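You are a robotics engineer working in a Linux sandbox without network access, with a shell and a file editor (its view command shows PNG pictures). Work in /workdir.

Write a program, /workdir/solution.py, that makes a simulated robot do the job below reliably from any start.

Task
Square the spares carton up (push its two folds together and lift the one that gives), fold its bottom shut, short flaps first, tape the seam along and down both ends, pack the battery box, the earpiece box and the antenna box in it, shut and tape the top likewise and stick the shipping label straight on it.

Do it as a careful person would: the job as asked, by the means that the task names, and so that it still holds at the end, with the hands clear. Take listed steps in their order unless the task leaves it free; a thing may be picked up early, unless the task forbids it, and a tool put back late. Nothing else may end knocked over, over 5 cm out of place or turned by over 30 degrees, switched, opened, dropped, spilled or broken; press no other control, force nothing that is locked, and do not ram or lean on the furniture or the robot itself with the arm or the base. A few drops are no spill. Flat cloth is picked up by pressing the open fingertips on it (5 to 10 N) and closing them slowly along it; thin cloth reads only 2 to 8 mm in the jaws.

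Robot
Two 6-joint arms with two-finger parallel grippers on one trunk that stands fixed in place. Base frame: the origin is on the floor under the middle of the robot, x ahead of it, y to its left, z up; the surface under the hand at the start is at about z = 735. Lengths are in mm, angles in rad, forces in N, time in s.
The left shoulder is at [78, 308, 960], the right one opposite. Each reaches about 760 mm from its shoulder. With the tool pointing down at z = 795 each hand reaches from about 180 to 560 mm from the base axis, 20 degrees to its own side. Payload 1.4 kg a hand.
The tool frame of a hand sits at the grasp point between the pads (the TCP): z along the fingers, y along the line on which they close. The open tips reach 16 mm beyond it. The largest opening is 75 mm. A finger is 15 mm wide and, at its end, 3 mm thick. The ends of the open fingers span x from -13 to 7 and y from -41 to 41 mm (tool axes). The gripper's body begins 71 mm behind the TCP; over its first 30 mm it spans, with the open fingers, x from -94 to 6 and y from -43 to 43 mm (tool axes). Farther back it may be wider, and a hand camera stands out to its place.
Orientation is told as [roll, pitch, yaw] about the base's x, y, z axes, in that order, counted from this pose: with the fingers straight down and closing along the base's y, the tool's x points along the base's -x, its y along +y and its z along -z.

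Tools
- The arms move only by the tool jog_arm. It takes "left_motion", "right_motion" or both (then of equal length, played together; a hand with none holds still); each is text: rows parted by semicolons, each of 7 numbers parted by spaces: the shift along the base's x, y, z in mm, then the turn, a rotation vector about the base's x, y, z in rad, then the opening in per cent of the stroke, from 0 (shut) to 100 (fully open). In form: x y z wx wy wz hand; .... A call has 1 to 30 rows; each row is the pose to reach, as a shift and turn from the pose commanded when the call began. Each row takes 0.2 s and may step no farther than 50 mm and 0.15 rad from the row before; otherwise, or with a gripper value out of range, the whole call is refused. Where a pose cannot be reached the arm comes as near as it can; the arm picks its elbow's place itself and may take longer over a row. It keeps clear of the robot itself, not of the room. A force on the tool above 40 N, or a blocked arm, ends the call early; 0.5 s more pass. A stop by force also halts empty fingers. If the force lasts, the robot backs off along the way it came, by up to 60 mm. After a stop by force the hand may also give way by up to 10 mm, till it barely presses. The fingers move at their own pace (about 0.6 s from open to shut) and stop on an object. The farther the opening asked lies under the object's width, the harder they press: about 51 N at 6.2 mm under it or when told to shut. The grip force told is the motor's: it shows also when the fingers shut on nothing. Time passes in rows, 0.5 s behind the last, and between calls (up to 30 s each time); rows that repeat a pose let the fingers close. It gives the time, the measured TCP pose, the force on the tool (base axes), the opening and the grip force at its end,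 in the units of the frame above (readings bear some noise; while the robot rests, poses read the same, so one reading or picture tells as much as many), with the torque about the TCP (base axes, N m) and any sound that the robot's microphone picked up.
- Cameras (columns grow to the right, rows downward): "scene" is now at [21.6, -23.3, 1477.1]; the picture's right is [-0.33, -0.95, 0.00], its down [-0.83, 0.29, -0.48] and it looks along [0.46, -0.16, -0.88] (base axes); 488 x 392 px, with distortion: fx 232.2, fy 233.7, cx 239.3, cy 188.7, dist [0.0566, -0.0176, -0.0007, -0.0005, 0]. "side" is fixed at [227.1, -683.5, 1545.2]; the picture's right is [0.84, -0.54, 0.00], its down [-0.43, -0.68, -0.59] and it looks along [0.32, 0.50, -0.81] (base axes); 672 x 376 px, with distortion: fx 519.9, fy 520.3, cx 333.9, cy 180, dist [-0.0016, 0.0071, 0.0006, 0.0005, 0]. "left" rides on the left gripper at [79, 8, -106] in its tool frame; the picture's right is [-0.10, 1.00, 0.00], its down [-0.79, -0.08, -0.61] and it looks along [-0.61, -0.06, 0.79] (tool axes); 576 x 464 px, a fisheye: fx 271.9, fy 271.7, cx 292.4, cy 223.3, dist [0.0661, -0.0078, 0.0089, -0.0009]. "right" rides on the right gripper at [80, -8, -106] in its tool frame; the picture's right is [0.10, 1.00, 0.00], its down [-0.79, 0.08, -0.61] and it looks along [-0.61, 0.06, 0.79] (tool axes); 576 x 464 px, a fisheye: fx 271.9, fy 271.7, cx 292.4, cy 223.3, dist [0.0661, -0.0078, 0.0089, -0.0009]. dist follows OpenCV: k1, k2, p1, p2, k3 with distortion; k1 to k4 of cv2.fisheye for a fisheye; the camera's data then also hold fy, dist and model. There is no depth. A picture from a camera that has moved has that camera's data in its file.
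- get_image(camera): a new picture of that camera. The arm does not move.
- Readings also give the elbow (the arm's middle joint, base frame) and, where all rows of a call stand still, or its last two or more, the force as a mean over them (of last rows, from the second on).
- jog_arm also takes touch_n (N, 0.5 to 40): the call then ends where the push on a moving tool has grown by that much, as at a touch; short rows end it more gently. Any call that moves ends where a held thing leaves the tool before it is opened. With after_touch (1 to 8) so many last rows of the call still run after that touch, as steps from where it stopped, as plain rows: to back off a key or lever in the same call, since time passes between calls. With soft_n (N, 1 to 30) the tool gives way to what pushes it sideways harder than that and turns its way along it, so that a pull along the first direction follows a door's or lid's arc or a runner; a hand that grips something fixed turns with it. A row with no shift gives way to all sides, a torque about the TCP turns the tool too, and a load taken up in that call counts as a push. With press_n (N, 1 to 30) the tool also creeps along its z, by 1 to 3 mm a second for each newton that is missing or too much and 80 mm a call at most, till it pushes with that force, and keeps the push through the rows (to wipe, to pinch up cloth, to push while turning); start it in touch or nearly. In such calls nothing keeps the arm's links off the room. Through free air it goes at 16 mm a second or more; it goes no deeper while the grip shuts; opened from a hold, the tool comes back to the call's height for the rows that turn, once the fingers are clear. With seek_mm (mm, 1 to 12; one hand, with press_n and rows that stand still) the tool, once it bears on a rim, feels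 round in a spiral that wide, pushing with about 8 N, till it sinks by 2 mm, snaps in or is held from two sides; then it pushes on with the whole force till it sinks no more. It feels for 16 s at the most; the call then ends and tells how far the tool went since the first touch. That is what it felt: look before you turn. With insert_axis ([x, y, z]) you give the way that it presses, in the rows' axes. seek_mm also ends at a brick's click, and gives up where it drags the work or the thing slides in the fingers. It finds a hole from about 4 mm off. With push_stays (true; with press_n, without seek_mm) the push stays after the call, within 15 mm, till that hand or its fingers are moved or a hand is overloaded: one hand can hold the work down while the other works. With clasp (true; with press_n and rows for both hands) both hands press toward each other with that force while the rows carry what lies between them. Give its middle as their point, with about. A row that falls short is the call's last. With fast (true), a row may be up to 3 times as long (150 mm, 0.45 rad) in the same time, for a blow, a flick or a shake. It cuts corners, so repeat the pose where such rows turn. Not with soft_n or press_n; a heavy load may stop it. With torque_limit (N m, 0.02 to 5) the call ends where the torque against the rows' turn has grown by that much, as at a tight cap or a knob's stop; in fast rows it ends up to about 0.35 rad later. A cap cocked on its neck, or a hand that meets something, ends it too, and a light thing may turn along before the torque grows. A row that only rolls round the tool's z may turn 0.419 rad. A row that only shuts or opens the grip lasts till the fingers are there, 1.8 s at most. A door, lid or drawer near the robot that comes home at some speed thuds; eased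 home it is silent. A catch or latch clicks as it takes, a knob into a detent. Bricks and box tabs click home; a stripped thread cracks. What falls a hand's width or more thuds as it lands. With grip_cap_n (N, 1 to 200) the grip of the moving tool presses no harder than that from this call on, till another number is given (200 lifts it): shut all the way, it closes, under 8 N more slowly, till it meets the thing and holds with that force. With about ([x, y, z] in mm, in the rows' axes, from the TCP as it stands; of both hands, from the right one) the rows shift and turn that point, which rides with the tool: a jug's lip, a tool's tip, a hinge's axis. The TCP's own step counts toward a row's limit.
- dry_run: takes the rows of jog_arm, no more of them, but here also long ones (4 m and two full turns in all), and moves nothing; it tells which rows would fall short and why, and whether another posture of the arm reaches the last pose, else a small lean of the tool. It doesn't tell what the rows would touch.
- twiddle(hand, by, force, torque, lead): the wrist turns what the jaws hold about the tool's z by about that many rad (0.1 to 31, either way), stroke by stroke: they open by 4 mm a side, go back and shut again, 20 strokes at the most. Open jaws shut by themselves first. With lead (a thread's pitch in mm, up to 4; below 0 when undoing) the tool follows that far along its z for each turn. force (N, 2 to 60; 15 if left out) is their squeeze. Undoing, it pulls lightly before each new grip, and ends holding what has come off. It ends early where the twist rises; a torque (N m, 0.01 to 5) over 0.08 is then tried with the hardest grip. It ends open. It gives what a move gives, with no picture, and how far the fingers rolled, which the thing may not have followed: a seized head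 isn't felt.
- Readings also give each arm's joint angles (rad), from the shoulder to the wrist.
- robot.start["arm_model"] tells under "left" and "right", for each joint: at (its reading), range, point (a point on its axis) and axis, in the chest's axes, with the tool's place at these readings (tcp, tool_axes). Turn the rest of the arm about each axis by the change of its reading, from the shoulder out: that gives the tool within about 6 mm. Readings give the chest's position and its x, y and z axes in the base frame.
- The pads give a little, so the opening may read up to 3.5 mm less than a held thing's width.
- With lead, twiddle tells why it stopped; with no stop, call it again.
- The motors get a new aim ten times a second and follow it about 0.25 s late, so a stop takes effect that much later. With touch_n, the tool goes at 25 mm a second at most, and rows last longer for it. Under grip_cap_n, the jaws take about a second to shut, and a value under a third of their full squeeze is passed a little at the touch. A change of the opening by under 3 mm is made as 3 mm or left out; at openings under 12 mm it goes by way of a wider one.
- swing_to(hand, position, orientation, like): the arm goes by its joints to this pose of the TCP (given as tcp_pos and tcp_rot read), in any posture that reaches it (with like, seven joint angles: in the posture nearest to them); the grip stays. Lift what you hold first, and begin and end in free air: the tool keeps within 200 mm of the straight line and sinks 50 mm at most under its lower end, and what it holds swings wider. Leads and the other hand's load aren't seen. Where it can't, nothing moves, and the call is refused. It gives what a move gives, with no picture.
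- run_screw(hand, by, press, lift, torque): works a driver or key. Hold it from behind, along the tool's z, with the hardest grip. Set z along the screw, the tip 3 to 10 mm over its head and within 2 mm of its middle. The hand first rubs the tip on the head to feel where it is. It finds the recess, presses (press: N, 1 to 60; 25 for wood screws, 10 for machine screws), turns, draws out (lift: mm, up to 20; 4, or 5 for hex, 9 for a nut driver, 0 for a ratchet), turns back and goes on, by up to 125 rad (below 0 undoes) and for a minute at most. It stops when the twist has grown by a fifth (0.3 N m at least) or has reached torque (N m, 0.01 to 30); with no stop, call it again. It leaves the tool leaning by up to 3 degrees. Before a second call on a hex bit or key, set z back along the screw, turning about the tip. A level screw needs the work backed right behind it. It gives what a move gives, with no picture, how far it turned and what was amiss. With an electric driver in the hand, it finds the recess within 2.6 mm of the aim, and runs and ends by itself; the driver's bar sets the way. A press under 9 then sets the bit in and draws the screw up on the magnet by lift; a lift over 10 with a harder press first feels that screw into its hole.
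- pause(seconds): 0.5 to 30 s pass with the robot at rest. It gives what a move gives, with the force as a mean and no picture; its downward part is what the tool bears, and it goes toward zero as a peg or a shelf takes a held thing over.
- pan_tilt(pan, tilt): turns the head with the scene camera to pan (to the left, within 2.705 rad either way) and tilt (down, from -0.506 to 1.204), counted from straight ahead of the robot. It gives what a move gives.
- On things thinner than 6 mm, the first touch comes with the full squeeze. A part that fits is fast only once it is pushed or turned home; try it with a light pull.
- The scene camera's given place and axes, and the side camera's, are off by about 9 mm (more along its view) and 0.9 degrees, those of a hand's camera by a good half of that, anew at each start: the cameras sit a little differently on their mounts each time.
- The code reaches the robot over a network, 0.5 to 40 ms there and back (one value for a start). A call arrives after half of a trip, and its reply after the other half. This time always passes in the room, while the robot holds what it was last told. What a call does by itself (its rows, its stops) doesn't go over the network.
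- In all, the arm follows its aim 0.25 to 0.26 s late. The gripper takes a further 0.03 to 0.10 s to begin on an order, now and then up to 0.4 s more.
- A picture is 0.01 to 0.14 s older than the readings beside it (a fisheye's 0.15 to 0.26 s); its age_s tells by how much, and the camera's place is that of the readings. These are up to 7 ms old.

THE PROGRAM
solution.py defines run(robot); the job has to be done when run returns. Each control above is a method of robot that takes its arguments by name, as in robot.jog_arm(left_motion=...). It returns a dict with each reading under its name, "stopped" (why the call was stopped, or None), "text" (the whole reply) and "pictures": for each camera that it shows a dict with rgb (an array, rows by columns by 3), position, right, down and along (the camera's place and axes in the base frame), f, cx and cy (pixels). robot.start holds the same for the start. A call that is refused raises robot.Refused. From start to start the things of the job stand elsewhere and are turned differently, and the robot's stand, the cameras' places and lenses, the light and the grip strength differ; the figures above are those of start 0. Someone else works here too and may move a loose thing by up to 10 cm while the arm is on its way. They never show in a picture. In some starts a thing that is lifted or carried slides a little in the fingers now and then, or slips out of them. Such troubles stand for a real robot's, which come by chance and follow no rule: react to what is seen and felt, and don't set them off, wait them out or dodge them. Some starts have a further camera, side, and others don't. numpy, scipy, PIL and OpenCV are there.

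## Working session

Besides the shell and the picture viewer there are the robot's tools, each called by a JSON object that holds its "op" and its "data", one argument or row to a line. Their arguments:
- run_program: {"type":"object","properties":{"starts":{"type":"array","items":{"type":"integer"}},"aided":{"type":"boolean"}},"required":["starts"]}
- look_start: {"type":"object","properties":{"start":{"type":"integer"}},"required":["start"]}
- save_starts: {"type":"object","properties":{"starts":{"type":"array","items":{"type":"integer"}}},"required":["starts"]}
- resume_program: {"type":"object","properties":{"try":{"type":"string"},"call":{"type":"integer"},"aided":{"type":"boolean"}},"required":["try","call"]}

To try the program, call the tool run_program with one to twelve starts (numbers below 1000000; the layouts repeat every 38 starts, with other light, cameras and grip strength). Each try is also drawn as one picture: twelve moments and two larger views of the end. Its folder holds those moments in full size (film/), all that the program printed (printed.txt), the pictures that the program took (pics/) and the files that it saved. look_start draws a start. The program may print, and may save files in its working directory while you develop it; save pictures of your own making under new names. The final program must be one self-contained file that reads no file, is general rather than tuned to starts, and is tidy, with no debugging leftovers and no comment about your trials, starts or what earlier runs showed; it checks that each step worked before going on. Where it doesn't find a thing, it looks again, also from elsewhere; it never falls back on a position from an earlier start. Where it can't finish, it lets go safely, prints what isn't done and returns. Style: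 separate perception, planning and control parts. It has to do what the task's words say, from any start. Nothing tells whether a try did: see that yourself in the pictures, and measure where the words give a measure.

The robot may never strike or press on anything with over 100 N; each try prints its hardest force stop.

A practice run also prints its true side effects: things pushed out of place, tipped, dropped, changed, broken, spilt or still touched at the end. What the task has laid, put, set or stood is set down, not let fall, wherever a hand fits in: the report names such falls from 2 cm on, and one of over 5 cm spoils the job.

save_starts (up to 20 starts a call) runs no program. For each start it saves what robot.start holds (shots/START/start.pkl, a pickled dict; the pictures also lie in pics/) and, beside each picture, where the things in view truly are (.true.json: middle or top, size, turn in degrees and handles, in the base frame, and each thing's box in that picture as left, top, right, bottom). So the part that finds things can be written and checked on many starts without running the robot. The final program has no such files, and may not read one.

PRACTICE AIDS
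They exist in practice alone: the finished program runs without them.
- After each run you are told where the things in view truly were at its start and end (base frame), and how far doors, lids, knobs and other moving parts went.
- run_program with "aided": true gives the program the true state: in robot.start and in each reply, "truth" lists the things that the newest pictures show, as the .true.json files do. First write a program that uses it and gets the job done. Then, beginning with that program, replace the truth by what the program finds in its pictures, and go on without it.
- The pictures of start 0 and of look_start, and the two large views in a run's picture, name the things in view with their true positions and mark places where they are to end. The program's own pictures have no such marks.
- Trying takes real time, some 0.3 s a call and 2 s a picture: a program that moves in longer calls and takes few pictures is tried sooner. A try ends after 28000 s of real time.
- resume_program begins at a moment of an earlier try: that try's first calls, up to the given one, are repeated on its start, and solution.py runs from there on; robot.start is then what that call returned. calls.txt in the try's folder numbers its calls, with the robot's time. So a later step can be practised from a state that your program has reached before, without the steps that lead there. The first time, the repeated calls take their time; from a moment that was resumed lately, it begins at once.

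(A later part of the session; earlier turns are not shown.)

```bash
cd /workdir && sed -n 420,448p src/planning.py; sed -n 530,861p src/planning.py
```

```text
    (-85, 17, 42), (-150, 20, 42), (-150, -8, 43), (-150, -48, 44), (-137, -48, 31), (-180, 50, 35))
TAPING_GRASP = attitude(18, 0, 180)                     # tool axes in the gun's axes


def gun_balls(grasp, grip=Gun.GRIP):
    return np.c_[(Gun.BALLS[:, :3] - grip) @ grasp, Gun.BALLS[:, 3]]


def gun_way(gun, obstacles):
    """Over the gun's handle and on it, in the grasp for taping."""
    grip = gun.world(Gun.GRIP)
    return best_way('right', np.array([[grip + 70 * EZ, grip]]), gun.R @ TAPING_GRASP, tool_balls(60),
                    lowered(obstacles, 20))


def gun_moving_way(gun, goal, obstacles):
    """The right hand takes the gun by its handle and carries it low over the table."""
    tilts, back = grid((20, 28, 36, 44), (0, 25, 50, 80))
    p, R = moving_poses(gun, goal, Gun.GRIP - np.outer(back, EX), attitude(tilts, 0), 55, 25)
    return best_way('right', p, R, tool_balls(60), lowered(obstacles, 20), 0.5, -tilts / 200 - back / 150)


def gun_nudging_way(gun, obstacles):
    """The fingertips push the end of the handle to the left, which turns the gun."""
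    pivot = gun.world(Gun.BALANCE)
    beside = gun.world(Gun.HANDLE + vec(-40, -35, -4)) - pivot
    return pressing_way('right', pivot + rz(vec(0, -12, -24)) @ beside, obstacles + gun.blocks()[1:])



GRASP_TILT, GRIP_HEIGHT, FROM_END = 33.0, 11.0, 30.0    # the hold on a box: near its middle, so that it hangs level
HOVER = 1030.0                                          # from this height a box clears the flaps, however it hangs
ENTRY, NEAREST = 62.0, 42.0                             # the fingertips along the carton, with room for the camera
FAR_END = 52.0                                          # beyond this, a box is in the way of the short flaps
INNER_LANE, OUTER_LANE = 22.0, 45.0                     # across the carton


def box_grasps(box, spots, tilt=GRASP_TILT):
    """For each spot of the box, two ways round: the poses over it and on it, as (2 n, 2, 3) and (2 n, 2, 3, 3)."""
    spots = (spots[:, None] + vec((0, 0, 0), (0, 0, 180))).reshape(-1, 3)
    tips = at_spots(spots, vec(box.size[0] / 2 - FROM_END, 0, GRIP_HEIGHT) + vec((-22, 0, 70), ZERO))
    R = np.repeat(attitude(tilt, spots[:, 2])[:, None], 2, 1)
    return tips - TIP * R[..., 2], R


def grasping_way(box, obstacles):
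    """The hold for packing, with the hand tilted a little more or less if need be."""
    ways = (box_holding_way(box, *box_grasps(box, box.spot[None], GRASP_TILT + more), obstacles)
            for more in (0, 6, -5, 12))
    return max(ways, key=lambda way: min(way.score, 0.2))


def laying_aims(box, way):
    """Lays a box back where it was taken, in an arc about its near end, so that it lies flat even if it hung."""
    onward = unit(way.R[1][:, 2] * vec(1, 1, 0))
    return [Aim(way.p[1] + (box.size[0] - FROM_END + 10) * ((cos(angle) - 1) * onward + sin(angle) * EZ), way.R[1])
            for angle in range(75, -1, -15)]


def packing_aim(carton, along, across, z, grip=None, push=None):
    """The left fingertips in or over the open carton. The hand tilts to reach high, and leans away from a near wall."""
    lean = 16 * np.sign(across) * ramp(abs(across), INNER_LANE + 9, OUTER_LANE)
    R = carton.R @ rx(lean) @ attitude(np.interp(z, (800, HOVER), (GRASP_TILT, 56)), 0)
    return tip_aim(carton.at(along, across, z - carton.rim), R, grip, push)


def packing_way(carton, obstacles):
    stations = [(ENTRY, 0, z) for z in (HOVER, 950, 880, 800)] + [(NEAREST, side * OUTER_LANE, 758) for side in (-1, 1)]
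    return way_through('left', [packing_aim(carton, *s) for s in stations], tool_balls(60), lowered(obstacles, 14))


# ----------------------------------------------------------------------------------------------------------------------
# Labelling

LABEL_LANE, LABEL_GRIP = 43.0, -42.0                    # across the carton's top; the fingertips along the label
PEELING = (  # the fingertips along the label and above it, and the change of the hand's tilt
    (-85, 5, 0), (-60, -4, 0), (LABEL_GRIP, -4, 0), (-55, -1, -1), (-80, 4, -4), (-110, 11, -7), (-140, 26, -10),
    (-140, 96, -10))
LAYING = (  # the fingertips along the carton and above its rim, and the hand's tilt
    (-30, 110, 72), (-30, 65, 72), (-33, 50, 72), (-37, 35, 70), (-41, 22, 66), (LABEL_GRIP, 12, 62),
    (LABEL_GRIP, 16, 62), (-62, 21, 62), (-120, 36, 62))


def labelling_ways(feeder, carton, obstacles):
    """The ways through PEELING and LAYING for one hold on the label, with the jaws closing up and down."""
    ways = []
    for tilt, askew, roll in product((70, 75, 80), (0, -12, 12, -24, 24, -36, 36), (90, -90)):
        along, up, change = np.transpose(PEELING)
        tips = feeder.world(np.c_[along, 0 * along, FEEDER_TOP - TABLE + up])[None]
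        R = feeder.R @ attitude(tilt + change, askew, roll)
        peeling = tip_way('left', tips, R, tool_balls(30), obstacles + [carton.body()])
        along, up, tilts = np.transpose(LAYING)
        tips = carton.world(np.c_[along, 0 * along + LABEL_LANE, up])[None]
        laying = tip_way('left', tips, carton.R @ attitude(tilts, askew, roll), SHUT_HAND, obstacles + feeder.blocks())
        liking = min(peeling.score, laying.score, 0.5) - abs(askew) / 200 - (tilt - 70) / 100 + 0.01 * (roll > 0)
        ways.append((liking, peeling, laying))
    return max(ways, key=lambda way: way[0])[1:]


# ======================================================================================================================
# Planning: where on the table each step is done
# ======================================================================================================================


def choose(candidates, scores):
    """The first candidate whose scores are all good enough, or else the one whose worst score is best."""
    best, best_score = None, -np.inf
    for candidate in candidates:
        score = ENOUGH
        for part in scores(candidate):
            score = min(score, part)
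            if score <= best_score:
                break
        else:
            best, best_score = candidate, score
            if score >= ENOUGH:
                break
    return best


def around(thing, xs, ys, yaws, weight=5.0):
    """The thing with these shifts and turns, the least changed first."""
    changes = sorted(product(xs, ys, yaws), key=lambda change: norm(vec(*change) * vec(1, 1, weight)))
    return [replace(thing, x=thing.x + x, y=thing.y + y, yaw=thing.yaw + yaw) for x, y, yaw in changes]


def room(things, blocks):
    """The least gap between these things and the blocks."""
    points = np.concatenate([outline(thing.faces()) for thing in things])
    return min((block.gap(points).min() for block in blocks), default=999.0)


def swept(*stops):
    return [a.toward(b, share) for a, b in zip(stops, stops[1:]) for share in (0.25, 0.5, 0.75, 1)]


class Layout:
    """The spots for the steps, chosen for the arms' reach and for the things that must stay where they are."""

    def __init__(self, table, fixed, gun, flat):
        self.table, self.fixed, self.home, self.start = table, fixed, gun, flat
        self.back = choose(around(gun, (0, -12, -24), (0, 8, 16), (0, -6, -12, -18), 2), self.back_scores)
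        shifts = range(-60, 181, 20), range(-20, 221, 20)
        near = around(Gun(table.x + 170, table.y - 890, 42), *shifts, (-9, -5, 0, 8))
        self.ready = choose(near, self.ready_scores)
        self.aside = choose([self.ready] + around(replace(near[0], yaw=15), *shifts, (-15, 0, 15)), self.aside_scores)
        self.early = fixed + self.aside.blocks()        # what stands about while the carton lies
        usual = Tube(450, min(-110, table.y - 440), -90)
        near = around(usual, range(-45, 121, 15), range(-100, 101, 20), (-10, -5, 0, 10))
        self.flat = choose([flat] * (abs(flat.yaw + 90) < 12) + near, self.flat_scores)
        self.stop = self.next_stop(flat)
        self.fixed = self.early + self.ready.blocks()
        aside = np.clip(table.y - 300, -75, 0)          # where the boxes have little room, the work moves right
        shifts, turns = (range(-40, 121, 20), range(-120, 61, 15)), (-10, -5, 0, 5)
        self.standing = choose(around(Carton(450, -120 + 0.7 * aside, -57), *shifts, turns), self.standing_scores)
        usual = Carton(430, -115, -60, RIM_UPRIGHT)
        self.packing = choose(around(usual, *shifts, (-12, -6, 0, 6, 12)), self.packing_scores)
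        self.rolling, self.taping = Carton(460, -120 + 0.7 * aside, -56).shut(), {}
        for rim in (RIM_BOTTOM_UP, RIM_UPRIGHT):
            usual = Carton(490, -145 + 0.5 * aside, -41, rim)
            near = around(usual, range(-80, 41, 20), range(-100, 61, 20), range(-20, 11, 5))
            self.taping[rim] = choose(near, self.taping_scores)
        self.rolling = choose(around(self.rolling, *shifts, turns), self.rolling_scores)

    @property
    def obstacles(self):
        return self.fixed + self.table.blocks()

    def back_scores(self, gun):
        yield gun_moving_way(gun, gun, self.obstacles).score + 0.15

    def gun_scores(self, gun):
        yield (self.table.inside(gun.at(*Gun.BALANCE)) - 70) / 60
        yield room([self.home.toward(gun, share) for share in (0.5, 1)], self.fixed) / 40
        yield gun_moving_way(gun, gun, self.obstacles).score + 0.1
        yield gun_moving_way(self.back, gun, self.obstacles).score + 0.35

    def ready_scores(self, gun):
        yield gun_way(gun, self.obstacles).score + 0.05
        yield from self.gun_scores(gun)

    def aside_scores(self, gun):
        yield room([gun], self.start.blocks()) / 40
        yield from self.gun_scores(gun)

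    def flat_scores(self, tube):
        yield (self.table.inside(np.array([tube.at(-150), tube.at(320)])).min() - 50) / 60
        yield room([tube, replace(tube, angle=135)], self.early) / 40
        yield squaring_line(tube, self.early + self.table.blocks())[1]
        standing = Carton(max(450, self.table.x + 90), min(-120, tube.y + 30), -57)
        yield tipping_way(tube.shifted((-15, 14)), standing, self.early + self.table.blocks()).score + 0.15

    def carton_scores(self, carton):
        yield (self.table.inside(carton.origin) - 55) / 70
        yield room([carton], self.fixed) / 50

    def short_flap_scores(self, carton):
        yield short_folding_way(replace(carton, right=85, yaw=carton.yaw + 3), 'left', self.obstacles).score + 0.2
        yield short_folding_way(carton, 'right', self.obstacles).score + 0.15

    def standing_scores(self, carton):
        yield from self.carton_scores(carton)
        yield from self.short_flap_scores(carton)
        yield tipping_way(self.flat, carton, self.obstacles).score + 0.2
        yield towing_way(carton, carton, self.obstacles).score

    def taping_scores(self, carton):
        yield from self.carton_scores(carton)
        yield room([carton], self.home.blocks()) / 50
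        yield from (way.score + 0.1 for way in taping_ways(carton, self.obstacles))
        yield towing_way(carton, carton, self.obstacles).score + 0.1
        yield from (long_folding_way(carton, side, self.obstacles).score + 0.15 for side in LONG_FLAPS)

    def packing_scores(self, carton):
        yield from self.carton_scores(carton)
        yield (self.table.inside(carton.at(HALF_LONG, -165)) + 10) / 60
        yield packing_way(carton, self.obstacles).score + 0.1
        yield from self.short_flap_scores(carton)
        blocks = rolling_blocks(Carton(0, 0, 0).put(carton), carton)[5::3]
        yield room(blocks, self.fixed) / 50
        yield from (clasping_way(hand, blocks, self.obstacles).score + 0.2 for hand in HANDS)

    def rolling_scores(self, carton):
        yield from self.carton_scores(carton)
        blocks = rolling_blocks(carton, self.packing)[:6]
        yield room(blocks, self.fixed) / 50
        yield from (clasping_way(hand, blocks[::2], self.obstacles).score + 0.2 for hand in HANDS)
        ways = shut_dragging_ways(self.taping[RIM_BOTTOM_UP], carton, self.obstacles)
        yield from (way.score + 0.2 for way in ways.values())

    def folding(self, carton, boxes):
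        """Where to tow the carton so that the right hand can fold its short flaps."""
        def scores(spot):
            yield from self.carton_scores(spot)
            yield room([spot.body()], boxes) / 20
            yield from self.short_flap_scores(spot)
            yield towing_way(carton, spot, self.obstacles).score + 0.2

        usual = self.standing if carton.rim == RIM_BOTTOM_UP else self.packing
        return choose(around(usual, (-30, -15, 0, 15), (-15, 0, 15, 30), (-4, -8, -12)), scores)

    def filling(self, carton, boxes):
        """Where the carton is to stand so that the left hand can take the first of these boxes and put it in."""
        def hand_scores(spot):
            yield packing_way(spot, self.obstacles).score
            yield grasping_way(boxes[0], others + spot.blocks()).score + 0.3 - min(without_carton, 0.2)

        def scores(spot):
            yield from self.carton_scores(spot)
            yield room([spot.body()], blocks) / 25
            yield from (score + 0.15 for score in hand_scores(spot))
            yield towing_way(carton, spot, self.obstacles).score + 0.3

        blocks = [box.blocks()[0] for box in boxes]
        others = self.obstacles + blocks[1:]
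        without_carton = grasping_way(boxes[0], others).score
        if min(hand_scores(carton)) > 0.15:
            return carton
        return choose(around(self.packing, range(-75, 46, 15), range(-75, 76, 15), (-8, 0, 8, 16), 3), scores)

    def labelling(self, carton, ways):
        """Where the carton is to stand so that the left hand can take the label and lay it on."""
        def scores(spot):
            yield from self.carton_scores(spot)
            yield room([spot], self.home.blocks()) / 50
            yield from (way.score for way in ways(spot))
            yield from (way.score + 0.2 for way in shut_dragging_ways(carton, spot, self.obstacles).values())

        if min(way.score for way in ways(carton)) > 0.15:
            return carton
        return choose(around(carton, range(-120, 1, 40), range(-120, 1, 40), (-8, 0)), scores)

    def suits(self, flat):
        """Whether the flat carton lies near enough to its spot."""
        least = min(ENOUGH, *self.flat_scores(self.flat)) - (0.45 if flat.near(self.flat, 10, 4) else 0.2)
        return flat.near(self.flat, 20, 6) and min(self.flat_scores(flat)) > max(least, -0.12)

    def suits_taping(self, carton):
        spot = self.taping[carton.rim]
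        score = min(way.score for way in taping_ways(carton, self.obstacles))
        return carton.near(spot, 20, 6) or carton.near(spot, 35, 9) and score > 0.15

    def next_stop(self, flat):
        """Where to drag the flat carton next: to its spot, or half way if it would turn far or brush something."""
        def scores(stop):
            yield (self.table.inside(stop.at(Tube.WALL / 2)) - 60) / 60
            yield (room(swept(flat, stop, self.flat), self.early) + 10) / 40

        if abs(wrapped(flat.yaw - self.flat.yaw)) < 45 and room(swept(flat, self.flat), self.early) > 0:
            return self.flat
        return choose(around(flat.toward(self.flat, 0.5), range(-120, 41, 20), range(-60, 91, 30), [0]), scores)

    def keep_out(self, flat):
        """The room that the carton and the left fingers take up low over the table, all through the job."""
        spots = [self.standing, self.taping[RIM_BOTTOM_UP], self.rolling, self.packing, self.taping[RIM_UPRIGHT]]
        cartons = [carton.body() for carton in [self.standing] + swept(*spots)]
        tubes = [tube.blocks()[0] for tube in swept(self.start, self.stop, self.flat)]
        flat, extra = (flat, 0) if self.suits(flat) else (self.flat, 6)
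        leaning = [flat.block((-50, 0, 20), (100, Tube.HALF_DEEP, 20))]
        fingers = [squaring_ways(squaring_line(flat, self.early)[0], [])[0].balls(SHUT_HAND, extra),
                   self.packing.block((-135, 45, -80), (20, 40, 20))]
        return cartons + tubes + leaning + fingers + rolling_blocks(self.rolling, self.packing)[::2]


def box_gaps(box, spots, obstacles):
    """The least gap between the box and the obstacles, for each of its spots (x, y, yaw)."""
    def gaps(some):
        points = at_spots(some, box.local(outline(box.faces()[4:], 5)))
        return np.min([obstacle.gap(points).min(-1) for obstacle in obstacles], 0)

    return piecemeal(gaps, spots, 500)


def pair_gaps(box, spots, other, other_spots):
    """The gap between two boxes, for each pair of their spots."""
    rim = at_spots(spots, box.local(outline(box.faces()[4:5], 4))) - at_spots(other_spots, ZERO[None])
    return beyond((rim @ rz(other_spots[..., 2]))[..., :2], other.size[:2] / 2).min(-1)


def parking_ways(box, keep_out, obstacles, layout):
    """The best ways for a box, with their costs: to a spot out of the way, on the table, within reach and not far."""
    moves = grid(range(-360, 301, 15), range(-120, 301, 15), range(-60, 91, 30)).T
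    middles = box.origin + moves * vec(1, 1, 0)
    inside, free = layout.table.inside(middles), np.all([part.gap(middles + 10 * EZ) > 5 for part in keep_out], 0)
    moves, inside = (values[(inside > 28) & free | ~moves.any(-1)] for values in (moves, inside))
    ways, moved = box.spot + moves[:, None] * np.linspace(0.15, 1, 6)[:, None], moves.any(-1)
    gaps, later = box_gaps(box, ways[:, -1], keep_out), lowered(layout.obstacles, 14) + layout.packing.blocks()
    grasp = ease('left', *box_grasps(box, ways[:, -1]), tool_balls(opening_for(box, [])), later).reshape(-1, 2).max(-1)
    lacks = (np.maximum(14 + 12 * moved - gaps, 0) + 5 * np.maximum(10 - gaps, 0)
             + 100 * np.maximum(0.15 + 0.2 * moved - grasp, 0) + 25 * (grasp < 0.05)
             + moved * (np.maximum(8 - box_gaps(box, ways, obstacles).min(-1), 0) + 0.3 * np.maximum(45 - inside, 0)))
    costs = norm(moves * vec(1, 1, 1.5)) + 100 * moved + 20 * lacks
    best = np.argsort(costs)[:150]
    return ways[best], costs[best]


def parking_moves(boxes, keep_out, obstacles, layout):
    """The boxes that have to be slid aside, each with its goal, in an order that keeps them off one another."""
    ways, costs = zip(*(parking_ways(box, keep_out, obstacles, layout) for box in boxes))
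    moved = [(way[:, -1] != box.spot).any(-1) for box, way in zip(boxes, ways)]

    def spread(values, *axes):
        return np.expand_dims(values.T if axes[0] > axes[-1] else values, tuple(set(range(len(boxes))) - set(axes)))

    def hindrance(i, j):
        """For box i moving before box j."""
        first = pair_gaps(boxes[i], ways[i], boxes[j], boxes[j].spot).min(-1)
        second = piecemeal(partial(pair_gaps, boxes[j], ways[j], boxes[i]), ways[i][:, None, -1:], 25)
        wanted, gaps = 22 + 10 * (moved[i][:, None] | moved[j]), second[..., -1]
        lacks = 2 * (np.maximum(8 - first, 0)[:, None] + np.maximum(8 - second.min(-1), 0) + np.maximum(18 - gaps, 0))
        return spread(20 * (lacks + np.maximum(wanted - gaps, 0)), i, j)

    def total(order):
        return alone + sum(map(hindrances.get, combinations(order, 2)))

    numbers = range(len(boxes))
    hindrances = {pair: hindrance(*pair) for pair in permutations(numbers, 2)}
    alone = sum(spread(costs[i], i) for i in numbers)
    order = min(permutations(numbers), key=lambda order: total(order).min())
    picks = np.unravel_index(total(order).argmin(), alone.shape)
    return [(boxes[i], Box(*ways[i][picks[i], -1], boxes[i].name)) for i in order if moved[i][picks[i]]]
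```

```bash
cd /workdir && cat src/things.py | sed -n 1,252p
```

```text
from geometry import *

# ======================================================================================================================
# The things of the job
# ======================================================================================================================

TABLE = 735.0
HALF_LONG, HALF_WIDE, FLAP = 123.5, 88.5, 85.0          # the carton's outside
RIM_BOTTOM_UP, RIM_UPRIGHT = 920.0, 836.0               # height of the upper flaps' creases
SIDES = {'left': -EX, 'right': EX, 'front': -EY, 'back': EY}
SHORT_FLAPS, LONG_FLAPS = ('right', 'left'), ('back', 'front')
BOX_SIZES = {'battery box': (90, 52, 28), 'earpiece box': (70, 50, 32), 'antenna box': (120, 34, 26)}
BOX_SIDES = {'battery box': -1, 'earpiece box': 1, 'antenna box': 0}            # where they go, across the carton
LABEL_LONG, LABEL_WIDE, FEEDER_TOP = 114.0, 76.0, 810.0


def sheet(corner, one_way, other_way):
    return np.array([corner, corner + one_way, corner + one_way + other_way, corner + other_way])


def at_spots(spots, points):
    """Where points of a thing (k, 3) lie when it stands at each of these spots (..., 3: x, y, yaw)."""
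    return spots[..., None, :] * vec(1, 1, 0) + TABLE * EZ + points @ rz(-spots[..., 2])


@dataclass(frozen=True)
class Placed:
    """A thing's place on the table. Its own axes are a (along it), b (across it) and z."""
    x: float
    y: float
    yaw: float

    @property
    def xy(self):
        return vec(self.x, self.y)

    @property
    def spot(self):
        return vec(self.x, self.y, self.yaw)

    @property
    def R(self):
        return rz(self.yaw)

    @property
    def a(self):
        return self.R[:, 0]

    @property
    def b(self):
        return self.R[:, 1]

    @property
    def origin(self):
        return vec(self.x, self.y, TABLE)

    def at(self, along, across=0.0, up=0.0):
        return self.world(vec(along, across, up))

    def world(self, points):
        return self.origin + points @ self.R.T

    def local(self, points):
        return (points - self.origin) @ self.R

    def put(self, spot):
        return replace(self, x=spot.x, y=spot.y, yaw=spot.yaw)

    def shifted(self, shift):
        return replace(self, x=self.x + shift[0], y=self.y + shift[1])

    def toward(self, spot, share):
        x, y = self.xy + (spot.xy - self.xy) * share
        return replace(self, x=x, y=y, yaw=self.yaw + wrapped(spot.yaw - self.yaw) * share)

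    def near(self, spot, distance, angle):
        return norm(self.xy - spot.xy) < distance and abs(wrapped(self.yaw - spot.yaw)) < angle

    def block(self, middle, half):
        return Block(self.at(*middle), self.R, half)

    def faces(self):
        return np.concatenate([block.faces() for block in self.blocks()])


@dataclass(frozen=True)
class Table(Placed):
    """The table, placed by its front left corner."""

    def faces(self):
        return self.world(sheet(ZERO, 300 * EX, -800 * EY))[None]

    def blocks(self):
        return [self.block((450, -900, -35), (450, 900, 35))]

    def inside(self, points):
        """How far points lie from the front and left edges."""
        local = self.local(points)
        return np.minimum(local[..., 0], -local[..., 1])


@dataclass(frozen=True)
class Leaflet(Placed):
    """The leaflet, placed by the middle of its foot; it leans back along a."""

    def faces(self):
        return self.world(sheet(-210 * EY, 420 * EY, vec(67, 0, 132)))[None]

    def blocks(self):
        return [Block(self.at(93, 0, 120), self.R @ ry(27), (30, 210, 150))]


@dataclass(frozen=True)
class Feeder(Placed):
    """The label feeder, placed by the middle of the label that it offers at its end toward -a."""

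    def blocks(self):
        return [self.block((26, 0, 37.5), (59, 60, 37.5)), self.block((-45, 0, 75), (12, LABEL_WIDE / 2, 2))]

    def faces(self):
        """Its body, without the label's free end."""
        return self.blocks()[0].faces()


@dataclass(frozen=True)
class Label(Placed):
    z: float = FEEDER_TOP

    def faces(self):
        corner = vec(-LABEL_LONG / 2, -LABEL_WIDE / 2, self.z - TABLE)
        return self.world(sheet(corner, LABEL_LONG * EX, LABEL_WIDE * EY))[None]

    def blocks(self):
        return [self.block((0, 0, self.z - TABLE), (LABEL_LONG / 2, LABEL_WIDE / 2, 1))]


@dataclass(frozen=True)
class Box(Placed):
    name: str = ''
    floor: float = TABLE

    @property
    def size(self):
        return vec(*BOX_SIZES[self.name])

    def blocks(self):
        return [self.block((0, 0, self.floor - TABLE + self.size[2] / 2), self.size / 2)]


@dataclass(frozen=True)
class Gun(Placed):
    """The tape gun, lying on its side; a points from the handle to the roller and b to the roll and the blade."""
    MIDDLE = 29.0
    ROLL, ROLLER, HANDLE = vec(31, 7.5, 0), vec(140, -49.5, 0), vec(-93, -17, 0)
    GRIP, BALANCE, WEIGHT = vec(-54, -17, -4), vec(33, -5, 0), 4.4
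    BALLS = vec((31, 7.5, 0, 58), (140, -49.5, 15, 14), (140, -49.5, -15, 14), (120, -35, 15, 18), (120, -35, -15, 18),
                (92, -25, 0, 30), (-90, -17, 0, 18), (-115, -17, 0, 18), (-140, -17, 0, 18))

    @property
    def origin(self):
        return vec(self.x, self.y, TABLE + self.MIDDLE)

    def blocks(self):
        return [self.block(self.HANDLE, (60, 11, 16)), Disc(self.world(self.ROLL), 55, self.MIDDLE),
                self.block((112, -35, 0), (42, 28, self.MIDDLE))]

    def faces(self):
        """The handle and the roll."""
        rim = self.ROLL + 24 * EZ + 55 * rz(np.arange(14) * 30.0)[:, :, 0]
        top = [[self.ROLL + 24 * EZ, *rim[i:i + 3]] for i in range(0, 12, 2)]
        side = [sheet(rim[i], rim[i + 1] - rim[i], -48 * EZ) for i in range(12)]
        return np.concatenate([self.blocks()[0].faces(), self.world(np.array(top + side))])


@dataclass(frozen=True)
class Tube(Placed):
    """The carton as it lies, placed by the middle of the long wall on the table; its top flaps point along b.

    Its short walls lean toward a and rise by the angle: that is 2 when it is flat and 90 when it is square.
    """
    angle: float = 2.0
    HALF_FLOOR, WALL, HALF_DEEP = 120.0, 170.0, 136.0

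    def section(self):
        """The corners of its outside, from the fold at -a round by the table."""
        rise = vec(cos(self.angle), 0, sin(self.angle)) * self.WALL + vec(0, 0, 7)
        foot = vec(self.HALF_FLOOR + 3 * sin(self.angle), 0, 0)
        return np.array([-foot, foot, foot + rise, -foot + rise])

    def faces(self):
        corners = self.section() - self.HALF_DEEP * EY
        sides = np.roll(corners, -1, 0) - corners
        return self.world(np.array([sheet(c, side, 2 * self.HALF_DEEP * EY) for c, side in zip(corners, sides)]))

    def blocks(self):
        low, high = self.section().min(0), self.section().max(0)
        return [self.block((low + high) / 2, (high - low) / 2 + self.HALF_DEEP * EY)]


@dataclass(frozen=True)
class Carton(Placed):
    """The carton as it stands, placed by the middle of its rim, with the angles of its upper flaps.

    A flap stands up at 0 and lies flat at 90. The skew turns the short walls out of square.
    """
    rim: float = RIM_BOTTOM_UP
    skew: float = 0.0
    left: float = 0.0
    right: float = 0.0
    front: float = 0.0
    back: float = 0.0

    @property
    def origin(self):
        return vec(self.x, self.y, self.rim)

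    @property
    def play(self):
        """About how far it may be out of square: a taped bottom or folded flaps hold it."""
        return 4.0 if self.rim == RIM_BOTTOM_UP and self.left + self.right < 120 else 0.5

    def crease(self, side):
        """The middle of a flap's crease, axes there (outward, along it, up), and its half length."""
        short = side in SHORT_FLAPS
        outward = self.R @ rz(self.skew * short) @ SIDES[side]
        reach = self.R @ rz(self.skew * (not short)) @ SIDES[side] * ((HALF_LONG if short else HALF_WIDE) - 2)
        middle = self.origin + reach + (-2 if short else 2) * EZ
        return middle, frame(EZ, outward), HALF_WIDE if short else HALF_LONG

    def wall(self, side):
        middle, R, half = self.crease(side)
        height = middle[2] - TABLE
        return Block(middle - height / 2 * EZ, R, (2, half, height / 2))

    def flap(self, side):
        middle, R, half = self.crease(side)
        R = R @ ry(-getattr(self, side))
        return Block(middle + R[:, 2] * FLAP / 2, R, (2, half - 4, FLAP / 2))

    def blocks(self, without=()):
        return [part(side) for side in SIDES if side not in without for part in (self.wall, self.flap)]

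    def body(self):
        """The carton up to its rim, as one block."""
        height = self.rim + 4 - TABLE
        return self.block((0, 0, 4 - height / 2), (HALF_LONG, HALF_WIDE, height / 2))

    def faces(self):
        return np.array([block.faces()[1] for block in self.blocks()] + [self.body().faces()[4]])

    def shut(self):
        return replace(self, left=90, right=90, front=90, back=90)
```

```bash
cd /workdir && cat src/eyes.py; cat lab/build.py; ls runs/141_start6006 runs/141_start6006/pics | head -30; ls runs/141_start6006/pics | tail -5; cat tmp/un.py; cat tmp/mc.py
```

```text
from perception import *
from control import *

# ======================================================================================================================
# Looking
# ======================================================================================================================

GAZES = ((-0.08, 1.15), (-0.4, 1.05), (0.25, 1.1))      # the head's pan and tilt, in rad


class Eyes:
    """Takes pictures and looks for things in them, from other poses if need be."""

    def __init__(self, robot, arms):
        self.robot, self.arms, self.gaze = robot, arms, None
        self.mounts, self.shades, self.doubted = {}, {}, {}

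    def picture(self, gaze=GAZES[0]):
        if gaze != self.gaze:
            self.arms.call('pan_tilt', pan=gaze[0], tilt=gaze[1])
            self.gaze = gaze
        data = self.robot.get_image(camera='scene')['pictures']['scene']
        return self.develop('scene', data, self.arms.balls(HANDS, 13))

    def hand_picture(self, hand):
        p, R = self.arms.pose(hand)
        data = carried(self.robot.get_image(camera=hand)['pictures'][hand], self.arms.reading(hand), (p, R))
        fingers = self.arms.tool(hand)[len(HAND_BALLS):]
        return self.develop(hand, data, Balls(p + fingers[:, :3] @ R.T, fingers[:, 3]))

    def develop(self, camera, data, arms):
        """A camera's first pictures tell the table's shade, for later ones that show little of the table."""
        shades = self.shades.setdefault(camera, [])
        picture = Picture(data, arms, self.mounts.get(camera), np.median(shades[:10], 0) if len(shades) > 2 else None)
        shades.append(picture.shade)
        return picture

    def search(self, finder, hands=HANDS):
        """What the finder makes of a picture, with these hands out of the way; None if no view shows it."""
        for wide in (False, True)[:1 + bool(hands)]:
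            self.arms.rest(hands, wide)
            for gaze in GAZES:
                found = finder(self.picture(gaze))
                if found is not None:
                    return found
        return None

    def look_at(self, hand, point, outward, distance, aside=0.4):
        """A picture that a hand takes of a point of a surface."""
        way = looking_way(hand, point, outward, self.arms.around(hand), distance, aside)
        self.arms.travel(hand, workable(way, 'take a look').aim(0, 100))
        return self.hand_picture(hand)

    def find(self, name, finder):
        return self.note(name, self.search(finder))

    def note(self, name, thing):
        """Notes where a thing was found, for the arms to keep clear of it."""
        if thing is None:
            raise Failed(f'the {name} was not found')
        self.arms.things[name] = thing
        return thing

    def calibrate_head(self):
        self.arms.rest()
        mounts = [mount for mount in (find_mount(self.picture(gaze)) for gaze in GAZES[::-1]) if mount]
        if mounts:
            shifts, turns = zip(*mounts)
            self.mounts['scene'] = np.mean(shifts, 0), Rotation.from_matrix(turns).mean().as_matrix()

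    def calibrate_arm(self, hand, see_flat):
        """Measures how an arm differs from its readings, by views of the flat carton from its hand."""
        arms, flat, views = self.arms, see_flat(), []
        for aim in viewing_aims(hand, flat, arms.around(hand)):
            with suppress(Failed):
                arms.travel(hand, aim)
                views.append((self.hand_picture(hand), arms.reading(hand)))
        if not see_flat().near(flat, 5, 1.5):
            raise Failed('the carton was moved')
        found = fit_arm(hand, views, flat) if views else None
        if found is None:
            raise Failed(f'the {hand} arm could not be measured')
        FLAWS[hand], self.mounts[hand] = found
        arms.aims[hand] = Aim(*arms.pose(hand)).after(arms.aims[hand])

    def confirm(self, name, hand=None):
        """A picture that makes sure that nobody has moved a thing. A doubt that a new look has settled is dropped."""
        thing, doubted = self.arms.things[name], self.doubted.pop(name, None)
        picture = self.hand_picture(hand) if hand else self.picture()
        if not (doubted and doubted.near(thing, 15, 10)) and has_moved(picture, thing, self.arms.things['table']):
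            self.doubted[name] = thing
            raise Failed(f'the {name} is not where it was')
        return picture
"""python3 lab/build.py [final|dev] [TRY CALL]  -> lab/sol.py and solution.py"""
import sys,re,os
parts='geometry things perception planning control eyes job'.split()
text='\n\n'.join(re.sub(r'^from (%s) import \*\n'%'|'.join(parts),'',open(f'/workdir/src/{p}.py').read(),flags=re.M).strip('\n')+'\n' for p in parts)
open('/workdir/lab/sol.py','w').write(text)
a=sys.argv[1:]
if a and a[0]=='final': open('/workdir/solution.py','w').write(text)
elif a and a[0]=='dev':
    open('/workdir/solution.py','w').write(f"import sys\nsys.path.insert(0,'/workdir/lab')\nimport hook\nOPT=dict({','.join(a[1:])})\ndef run(robot): hook.run(robot,**OPT)\n")
print(len(text.split('\n')),'lines;',sum(len(l)>120 for l in text.split('\n')),'long')
import time,shutil
if a: shutil.copy('/workdir/lab/sol.py','/workdir/keep/src_hist/%s.py'%time.strftime('%d_%H%M%S'))
# undefined / unused names and attributes
import ast,dis,builtins,types
code=compile(text,'sol','exec'); ns={'__name__':'solcheck'}
m=types.ModuleType('solcheck'); sys.modules['solcheck']=m; ns=m.__dict__; exec(code,ns)
used=set()
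def walk(c):
    for i in dis.get_instructions(c):
        if i.opname in('LOAD_GLOBAL','LOAD_NAME'):
            used.add(i.argval)
            if i.opname=='LOAD_GLOBAL' and i.argval not in ns and not hasattr(builtins,i.argval): print('UNDEFINED',i.argval,'in',c.co_qualname)
    for k in c.co_consts:
        if isinstance(k,types.CodeType): walk(k)
walk(code)
print('unused globals:',[k for k in ns if not k.startswith('__') and k not in used and k!='run'])
tree=ast.parse(text)
attrs={n.attr for n in ast.walk(tree) if isinstance(n,ast.Attribute) and isinstance(n.ctx,ast.Load)}
stored={n.attr for n in ast.walk(tree) if isinstance(n,ast.Attribute) and isinstance(n.ctx,ast.Store)}
members={}
for c in ast.walk(tree):
    if isinstance(c,ast.ClassDef):
        own={n.attr for n in ast.walk(c) if isinstance(n,ast.Attribute) and isinstance(n.ctx,ast.Store) and isinstance(n.value,ast.Name) and n.value.id=='self'}
        members[c.name]=own|set(dir(ns[c.name]))|set(getattr(ns[c.name],'__dataclass_fields__',()))
        un=[f.name for f in c.body if isinstance(f,ast.FunctionDef) and f.name not in attrs and not f.name.startswith('__')]
        if un: print('unused methods',c.name,un)
for c in ast.walk(tree):
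    if isinstance(c,ast.ClassDef):
        for n in ast.walk(c):
            if isinstance(n,ast.Attribute):
                v=ast.unparse(n.value)
                k={'self':c.name,'self.arms':'Arms','arms':'Arms','self.eyes':'Eyes','self.job':'Job','job':'Job','self.layout':'Layout','self.job.eyes':'Eyes'}.get(v)
                if k and c.name!='Picture' and n.attr not in members[k] and not any(n.attr in members[s.__name__] for s in ns[k].__subclasses__()): print('NO ATTR',v,n.attr,'line',n.lineno)
for f in ast.walk(tree):
    if isinstance(f,ast.FunctionDef):
        st={n.id for n in ast.walk(f) if isinstance(n,ast.Name) and isinstance(n.ctx,ast.Store)}|{a.arg for a in f.args.args}
        ld={n.id for n in ast.walk(f) if isinstance(n,ast.Name) and isinstance(n.ctx,ast.Load)}
        un=st-ld-{'_','self'}
        if un and f.name!='place': print('unused locals',f.name,un)
runs/141_start6006:
calls.txt
film
film.png
pics
printed.txt
solution.py

runs/141_start6006/pics:
000_left.json
000_left.png
000_right.json
000_right.png
000_scene.json
000_scene.png
000_side.json
000_side.png
007_scene.json
007_scene.png
009_scene.json
009_scene.png
011_scene.json
011_scene.png
012_scene.json
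012_scene.png
013_scene.json
013_scene.png
014_scene.json
014_scene.png
015_scene.json
493_scene.png
494_scene.json
494_scene.png
495_scene.json
495_scene.png
"""pictures of unaided runs, with the calibration of a dev run of the same start"""
from vv import *
def upicture(run,name,j,E):
    f=rundir(run)+'/pics/'+name; d=json.load(open(f+'.json')); d['rgb']=cv2.imread(f+'.png')[...,::-1].copy()
    cam=name.split('_')[1]; sh=np.median(j.eyes.shades[cam][:10],0)
    if cam=='scene':
        e=[e for e in E.values() if e['cam']=='scene'][3]
        return Picture(d,e['arms'],j.eyes.mounts['scene'],sh),None
    # the tool's reading from the camera's place
    d0=json.load(open(glob.glob(rundir(run)+f'/pics/000_{cam}.json')[0]))
    e=[e for e in E.values() if e['cam']==cam][0]; d0=json.load(open(e['file']+'json'))
    A=Arms.__new__(Arms); A.state=e['state']; p0,R0=A.reading(cam)
    ax=lambda d:np.array([d['right'],d['down'],d['along']]).T
    R=ax(d)@ax(d0).T@R0; R=Rotation.from_matrix(R).as_matrix(); p=np.array(d['position'])-R@R0.T@(np.array(d0['position'])-p0)
    tp,tR=tool_pose(cam,true_joints(cam,p,R))
    fingers=tool_balls(90)[len(HAND_BALLS):]
    return Picture(carried(d,(p,R),(tp,tR)),Balls(tp+fingers[:,:3]@tR.T,fingers[:,3]),j.eyes.mounts[cam],sh),(tp,tR)
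from vv import *
import hook,copy,time
def jobs():
    if os.path.exists('tmp/packjobs.pkl'): return pickle.load(open('tmp/packjobs.pkl','rb'))
    out={}
    for d in sorted(glob.glob('/workdir/runs/*/keep.pkl'))[::-1]:
        r=d.split('/')[-2]; lay=int(r.split('start')[1])%38
        if int(r[:3])<108 or lay in out: continue
        try: L=[k for k in hook.records(r) if k[1]==7]
        except Exception: continue
        if L and not L[0][2].packed: j=L[0][2]; out[lay]=(r,j.things,j.layout,j.flaws)
    pickle.dump(out,open('tmp/packjobs.pkl','wb')); return out
class A:
    def __init__(s,t): s.things=t
    obstacles=Arms.obstacles
    def around(s,h,*w): return s.obstacles(*w)
    def go(s,**k): pass
class J(Job):
    def __init__(s,things,layout):
        s.things=dict(things); s.arms=A(s.things); s.layout=layout; s.packed=set(); s.unchecked=None; s.did=[]; s.tries=0
    def see_standing(s): return s.carton
    def see_box(s,n): return s.things[n]
    def tow(s,spot):
        w=workable(towing_way(s.carton,spot,s.arms.obstacles('carton')),'tow'); bl=[s.things[n].blocks()[0] for n in BOX_SIZES if n in s.things]
        s.did.append('tow%.0f'%room([c.body() for c in swept(s.carton,spot)],bl)); s.things['carton']=s.carton.put(spot)
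    def grip_box(s,box,way): workable(way,'take'); s.did.append('slide'+box.name[0])
    def drag(s,ways,name,f): workable(ways['left'],'drag'); s.did.append('drag'+name[0])
    def take_box(s,box,way): workable(way,'take %.2f'%way.score); s.did.append('%s%.2f'%(box.name[0].upper(),way.score)); s.things.pop(box.name); s.packed.add(box.name)
    def put_box(s,b,c): pass
    def look_inside(s,c): pass
def case(lay,seed):
    r,things,layout,fl=JB[lay]; FLAWS.update(fl); rng=np.random.default_rng(seed*100+lay); j=J(things,layout)
    names=list(BOX_SIZES); k=rng.integers(3)
    for n in names[:k]: j.things.pop(n); j.packed.add(n)
    b=j.things[names[k]]
    for _ in range(200):
        a=rng.uniform(0,360); nb=replace(b.shifted(rng.uniform(40,100)*vec(cos(a),sin(a))),yaw=b.yaw+rng.normal()*(10 if seed%2 else 50))
        if j.table.inside(nb.origin)>25 and room([nb],j.arms.obstacles('table',b.name)+[j.carton.body()])>6: break
    else: return None
    j.things[b.name]=nb; j.nb=nb; return j
def play(j):
    for _ in range(14):
        try:
            if j.pack(): return True
        except Failed as x:
            j.did.append('!'+str(x)[-12:])
            if j.did[-4:]==[j.did[-1]]*4: break
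    return False
JB=jobs()
if __name__=='__main__':
    todo=[(l,s) for s in range(int(sys.argv[2]),int(sys.argv[3])) for l in sorted(JB)] if len(sys.argv)>3 else eval(sys.argv[2])
    for lay,seed in todo[int(sys.argv[1])::2]:
        j=case(lay,seed)
        if j: ok=play(j); print((lay,seed),'ok' if ok else 'DEAD',j.nb.name[0],j.nb.spot.round(),*[d for i,d in enumerate(j.did) if not i or d!=j.did[i-1]],flush=True)
```

```bash
cd /workdir && export OMP_NUM_THREADS=1 PYTHONPATH=$PYTHONPATH:lab:tmp && cut -c1-110 runs/141_start6006/calls.txt | awk '{print}' | sed -n '330,400p' | cut -c1-90 | awk 'NR%1==0' | head -75; ls runs/141_start6006/pics | grep png | sed 's/.png//' | tr '\n' ' ' | cut -c1-1500
```

```text
330 594.1 s get_image
331 597.5 s get_image
332 597.6 s get_image
333 597.8 s get_image
334 598.0 s get_image
335 598.2 s get_image
336 598.4 s get_image
337 598.6 s get_image
338 601.9 s get_image
339 602.1 s get_image
340 602.2 s get_image
341 602.4 s get_image
342 602.6 s get_image
343 602.8 s get_image
344 603.0 s get_image
345 606.3 s get_image
346 606.4 s get_image
347 606.5 s get_image
348 606.7 s get_image
349 606.9 s get_image
350 607.1 s get_image
351 607.3 s get_image
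352 610.4 s get_image
353 610.6 s get_image
354 610.8 s get_image
355 610.9 s get_image
356 611.1 s get_image
357 611.3 s get_image
358 611.4 s get_image
359 614.5 s get_image
360 614.6 s get_image
361 614.8 s get_image
362 615.0 s get_image
363 615.2 s get_image
364 615.4 s get_image
365 615.5 s get_image
366 618.7 s get_image
367 618.9 s get_image
368 619.0 s get_image
369 619.2 s get_image
370 619.4 s get_image
371 619.6 s get_image
372 619.7 s get_image
373 622.8 s get_image
374 622.9 s get_image
375 623.0 s get_image
376 623.2 s get_image
377 623.4 s get_image
378 623.6 s get_image
379 623.8 s get_image
380 626.9 s get_image
381 627.0 s get_image
382 627.2 s get_image
383 627.3 s get_image
384 627.5 s get_image
385 627.7 s get_image
386 627.9 s get_image
387 631.2 s get_image
388 631.3 s get_image
389 631.5 s get_image
390 631.7 s get_image
391 631.9 s get_image
392 632.0 s get_image
393 632.2 s get_image
394 635.6 s get_image
395 635.7 s get_image
396 635.9 s get_image
397 636.1 s get_image
398 636.3 s get_image
399 636.5 s get_image
400 636.6 s get_image
000_left 000_right 000_scene 000_side 007_scene 009_scene 011_scene 012_scene 013_scene 014_scene 015_scene 017_left 020_left 022_left 024_left 026_left 029_left 031_left 033_left 036_left 038_left 041_left 043_left 046_scene 048_scene 050_right 053_right 055_right 058_right 060_right 062_right 065_right 067_right 070_right 072_right 075_right 077_right 080_scene 082_scene 083_scene 084_scene 085_scene 086_scene 087_scene 089_right 099_scene 100_scene 101_scene 102_scene 103_scene 106_left 114_scene 115_scene 116_scene 117_scene 119_left 127_scene 128_scene 129_scene 130_scene 134_scene 145_scene 146_scene 147_scene 148_scene 151_scene 183_scene 184_scene 193_scene 194_scene 205_scene 216_scene 224_scene 235_scene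 246_scene 247_scene 248_scene 250_right 256_scene 261_scene 262_scene 266_scene 268_scene 270_scene 274_scene 279_scene 305_scene 306_scene 308_right 310_scene 311_scene 314_scene 324_scene 325_scene 354_scene 355_scene 356_scene 357_scene 358_scene 359_scene 360_scene 361_scene 362_scene 363_scene 364_scene 365_scene 366_scene 367_scene 368_scene 369_scene 370_scene 371_scene 372_scene 373_scene 374_scene 375_scene 376_scene 377_scene 378_scene 379_scene 380_scene 381_scene 382_scene 383_scene 384_scene 385_scene 386_scene 387_scene 388_scene 389_scene 390_scene 391_scene 392_scene 393_scene 394_scene 395_scene 396_scene 397_scene 398_scene 399_scene 400_scene 401_scene 402_scene 403_scene 404_scene 405_scene 406_scene 407_scene 408_scene 409_scene 410_scene 411_sc
```

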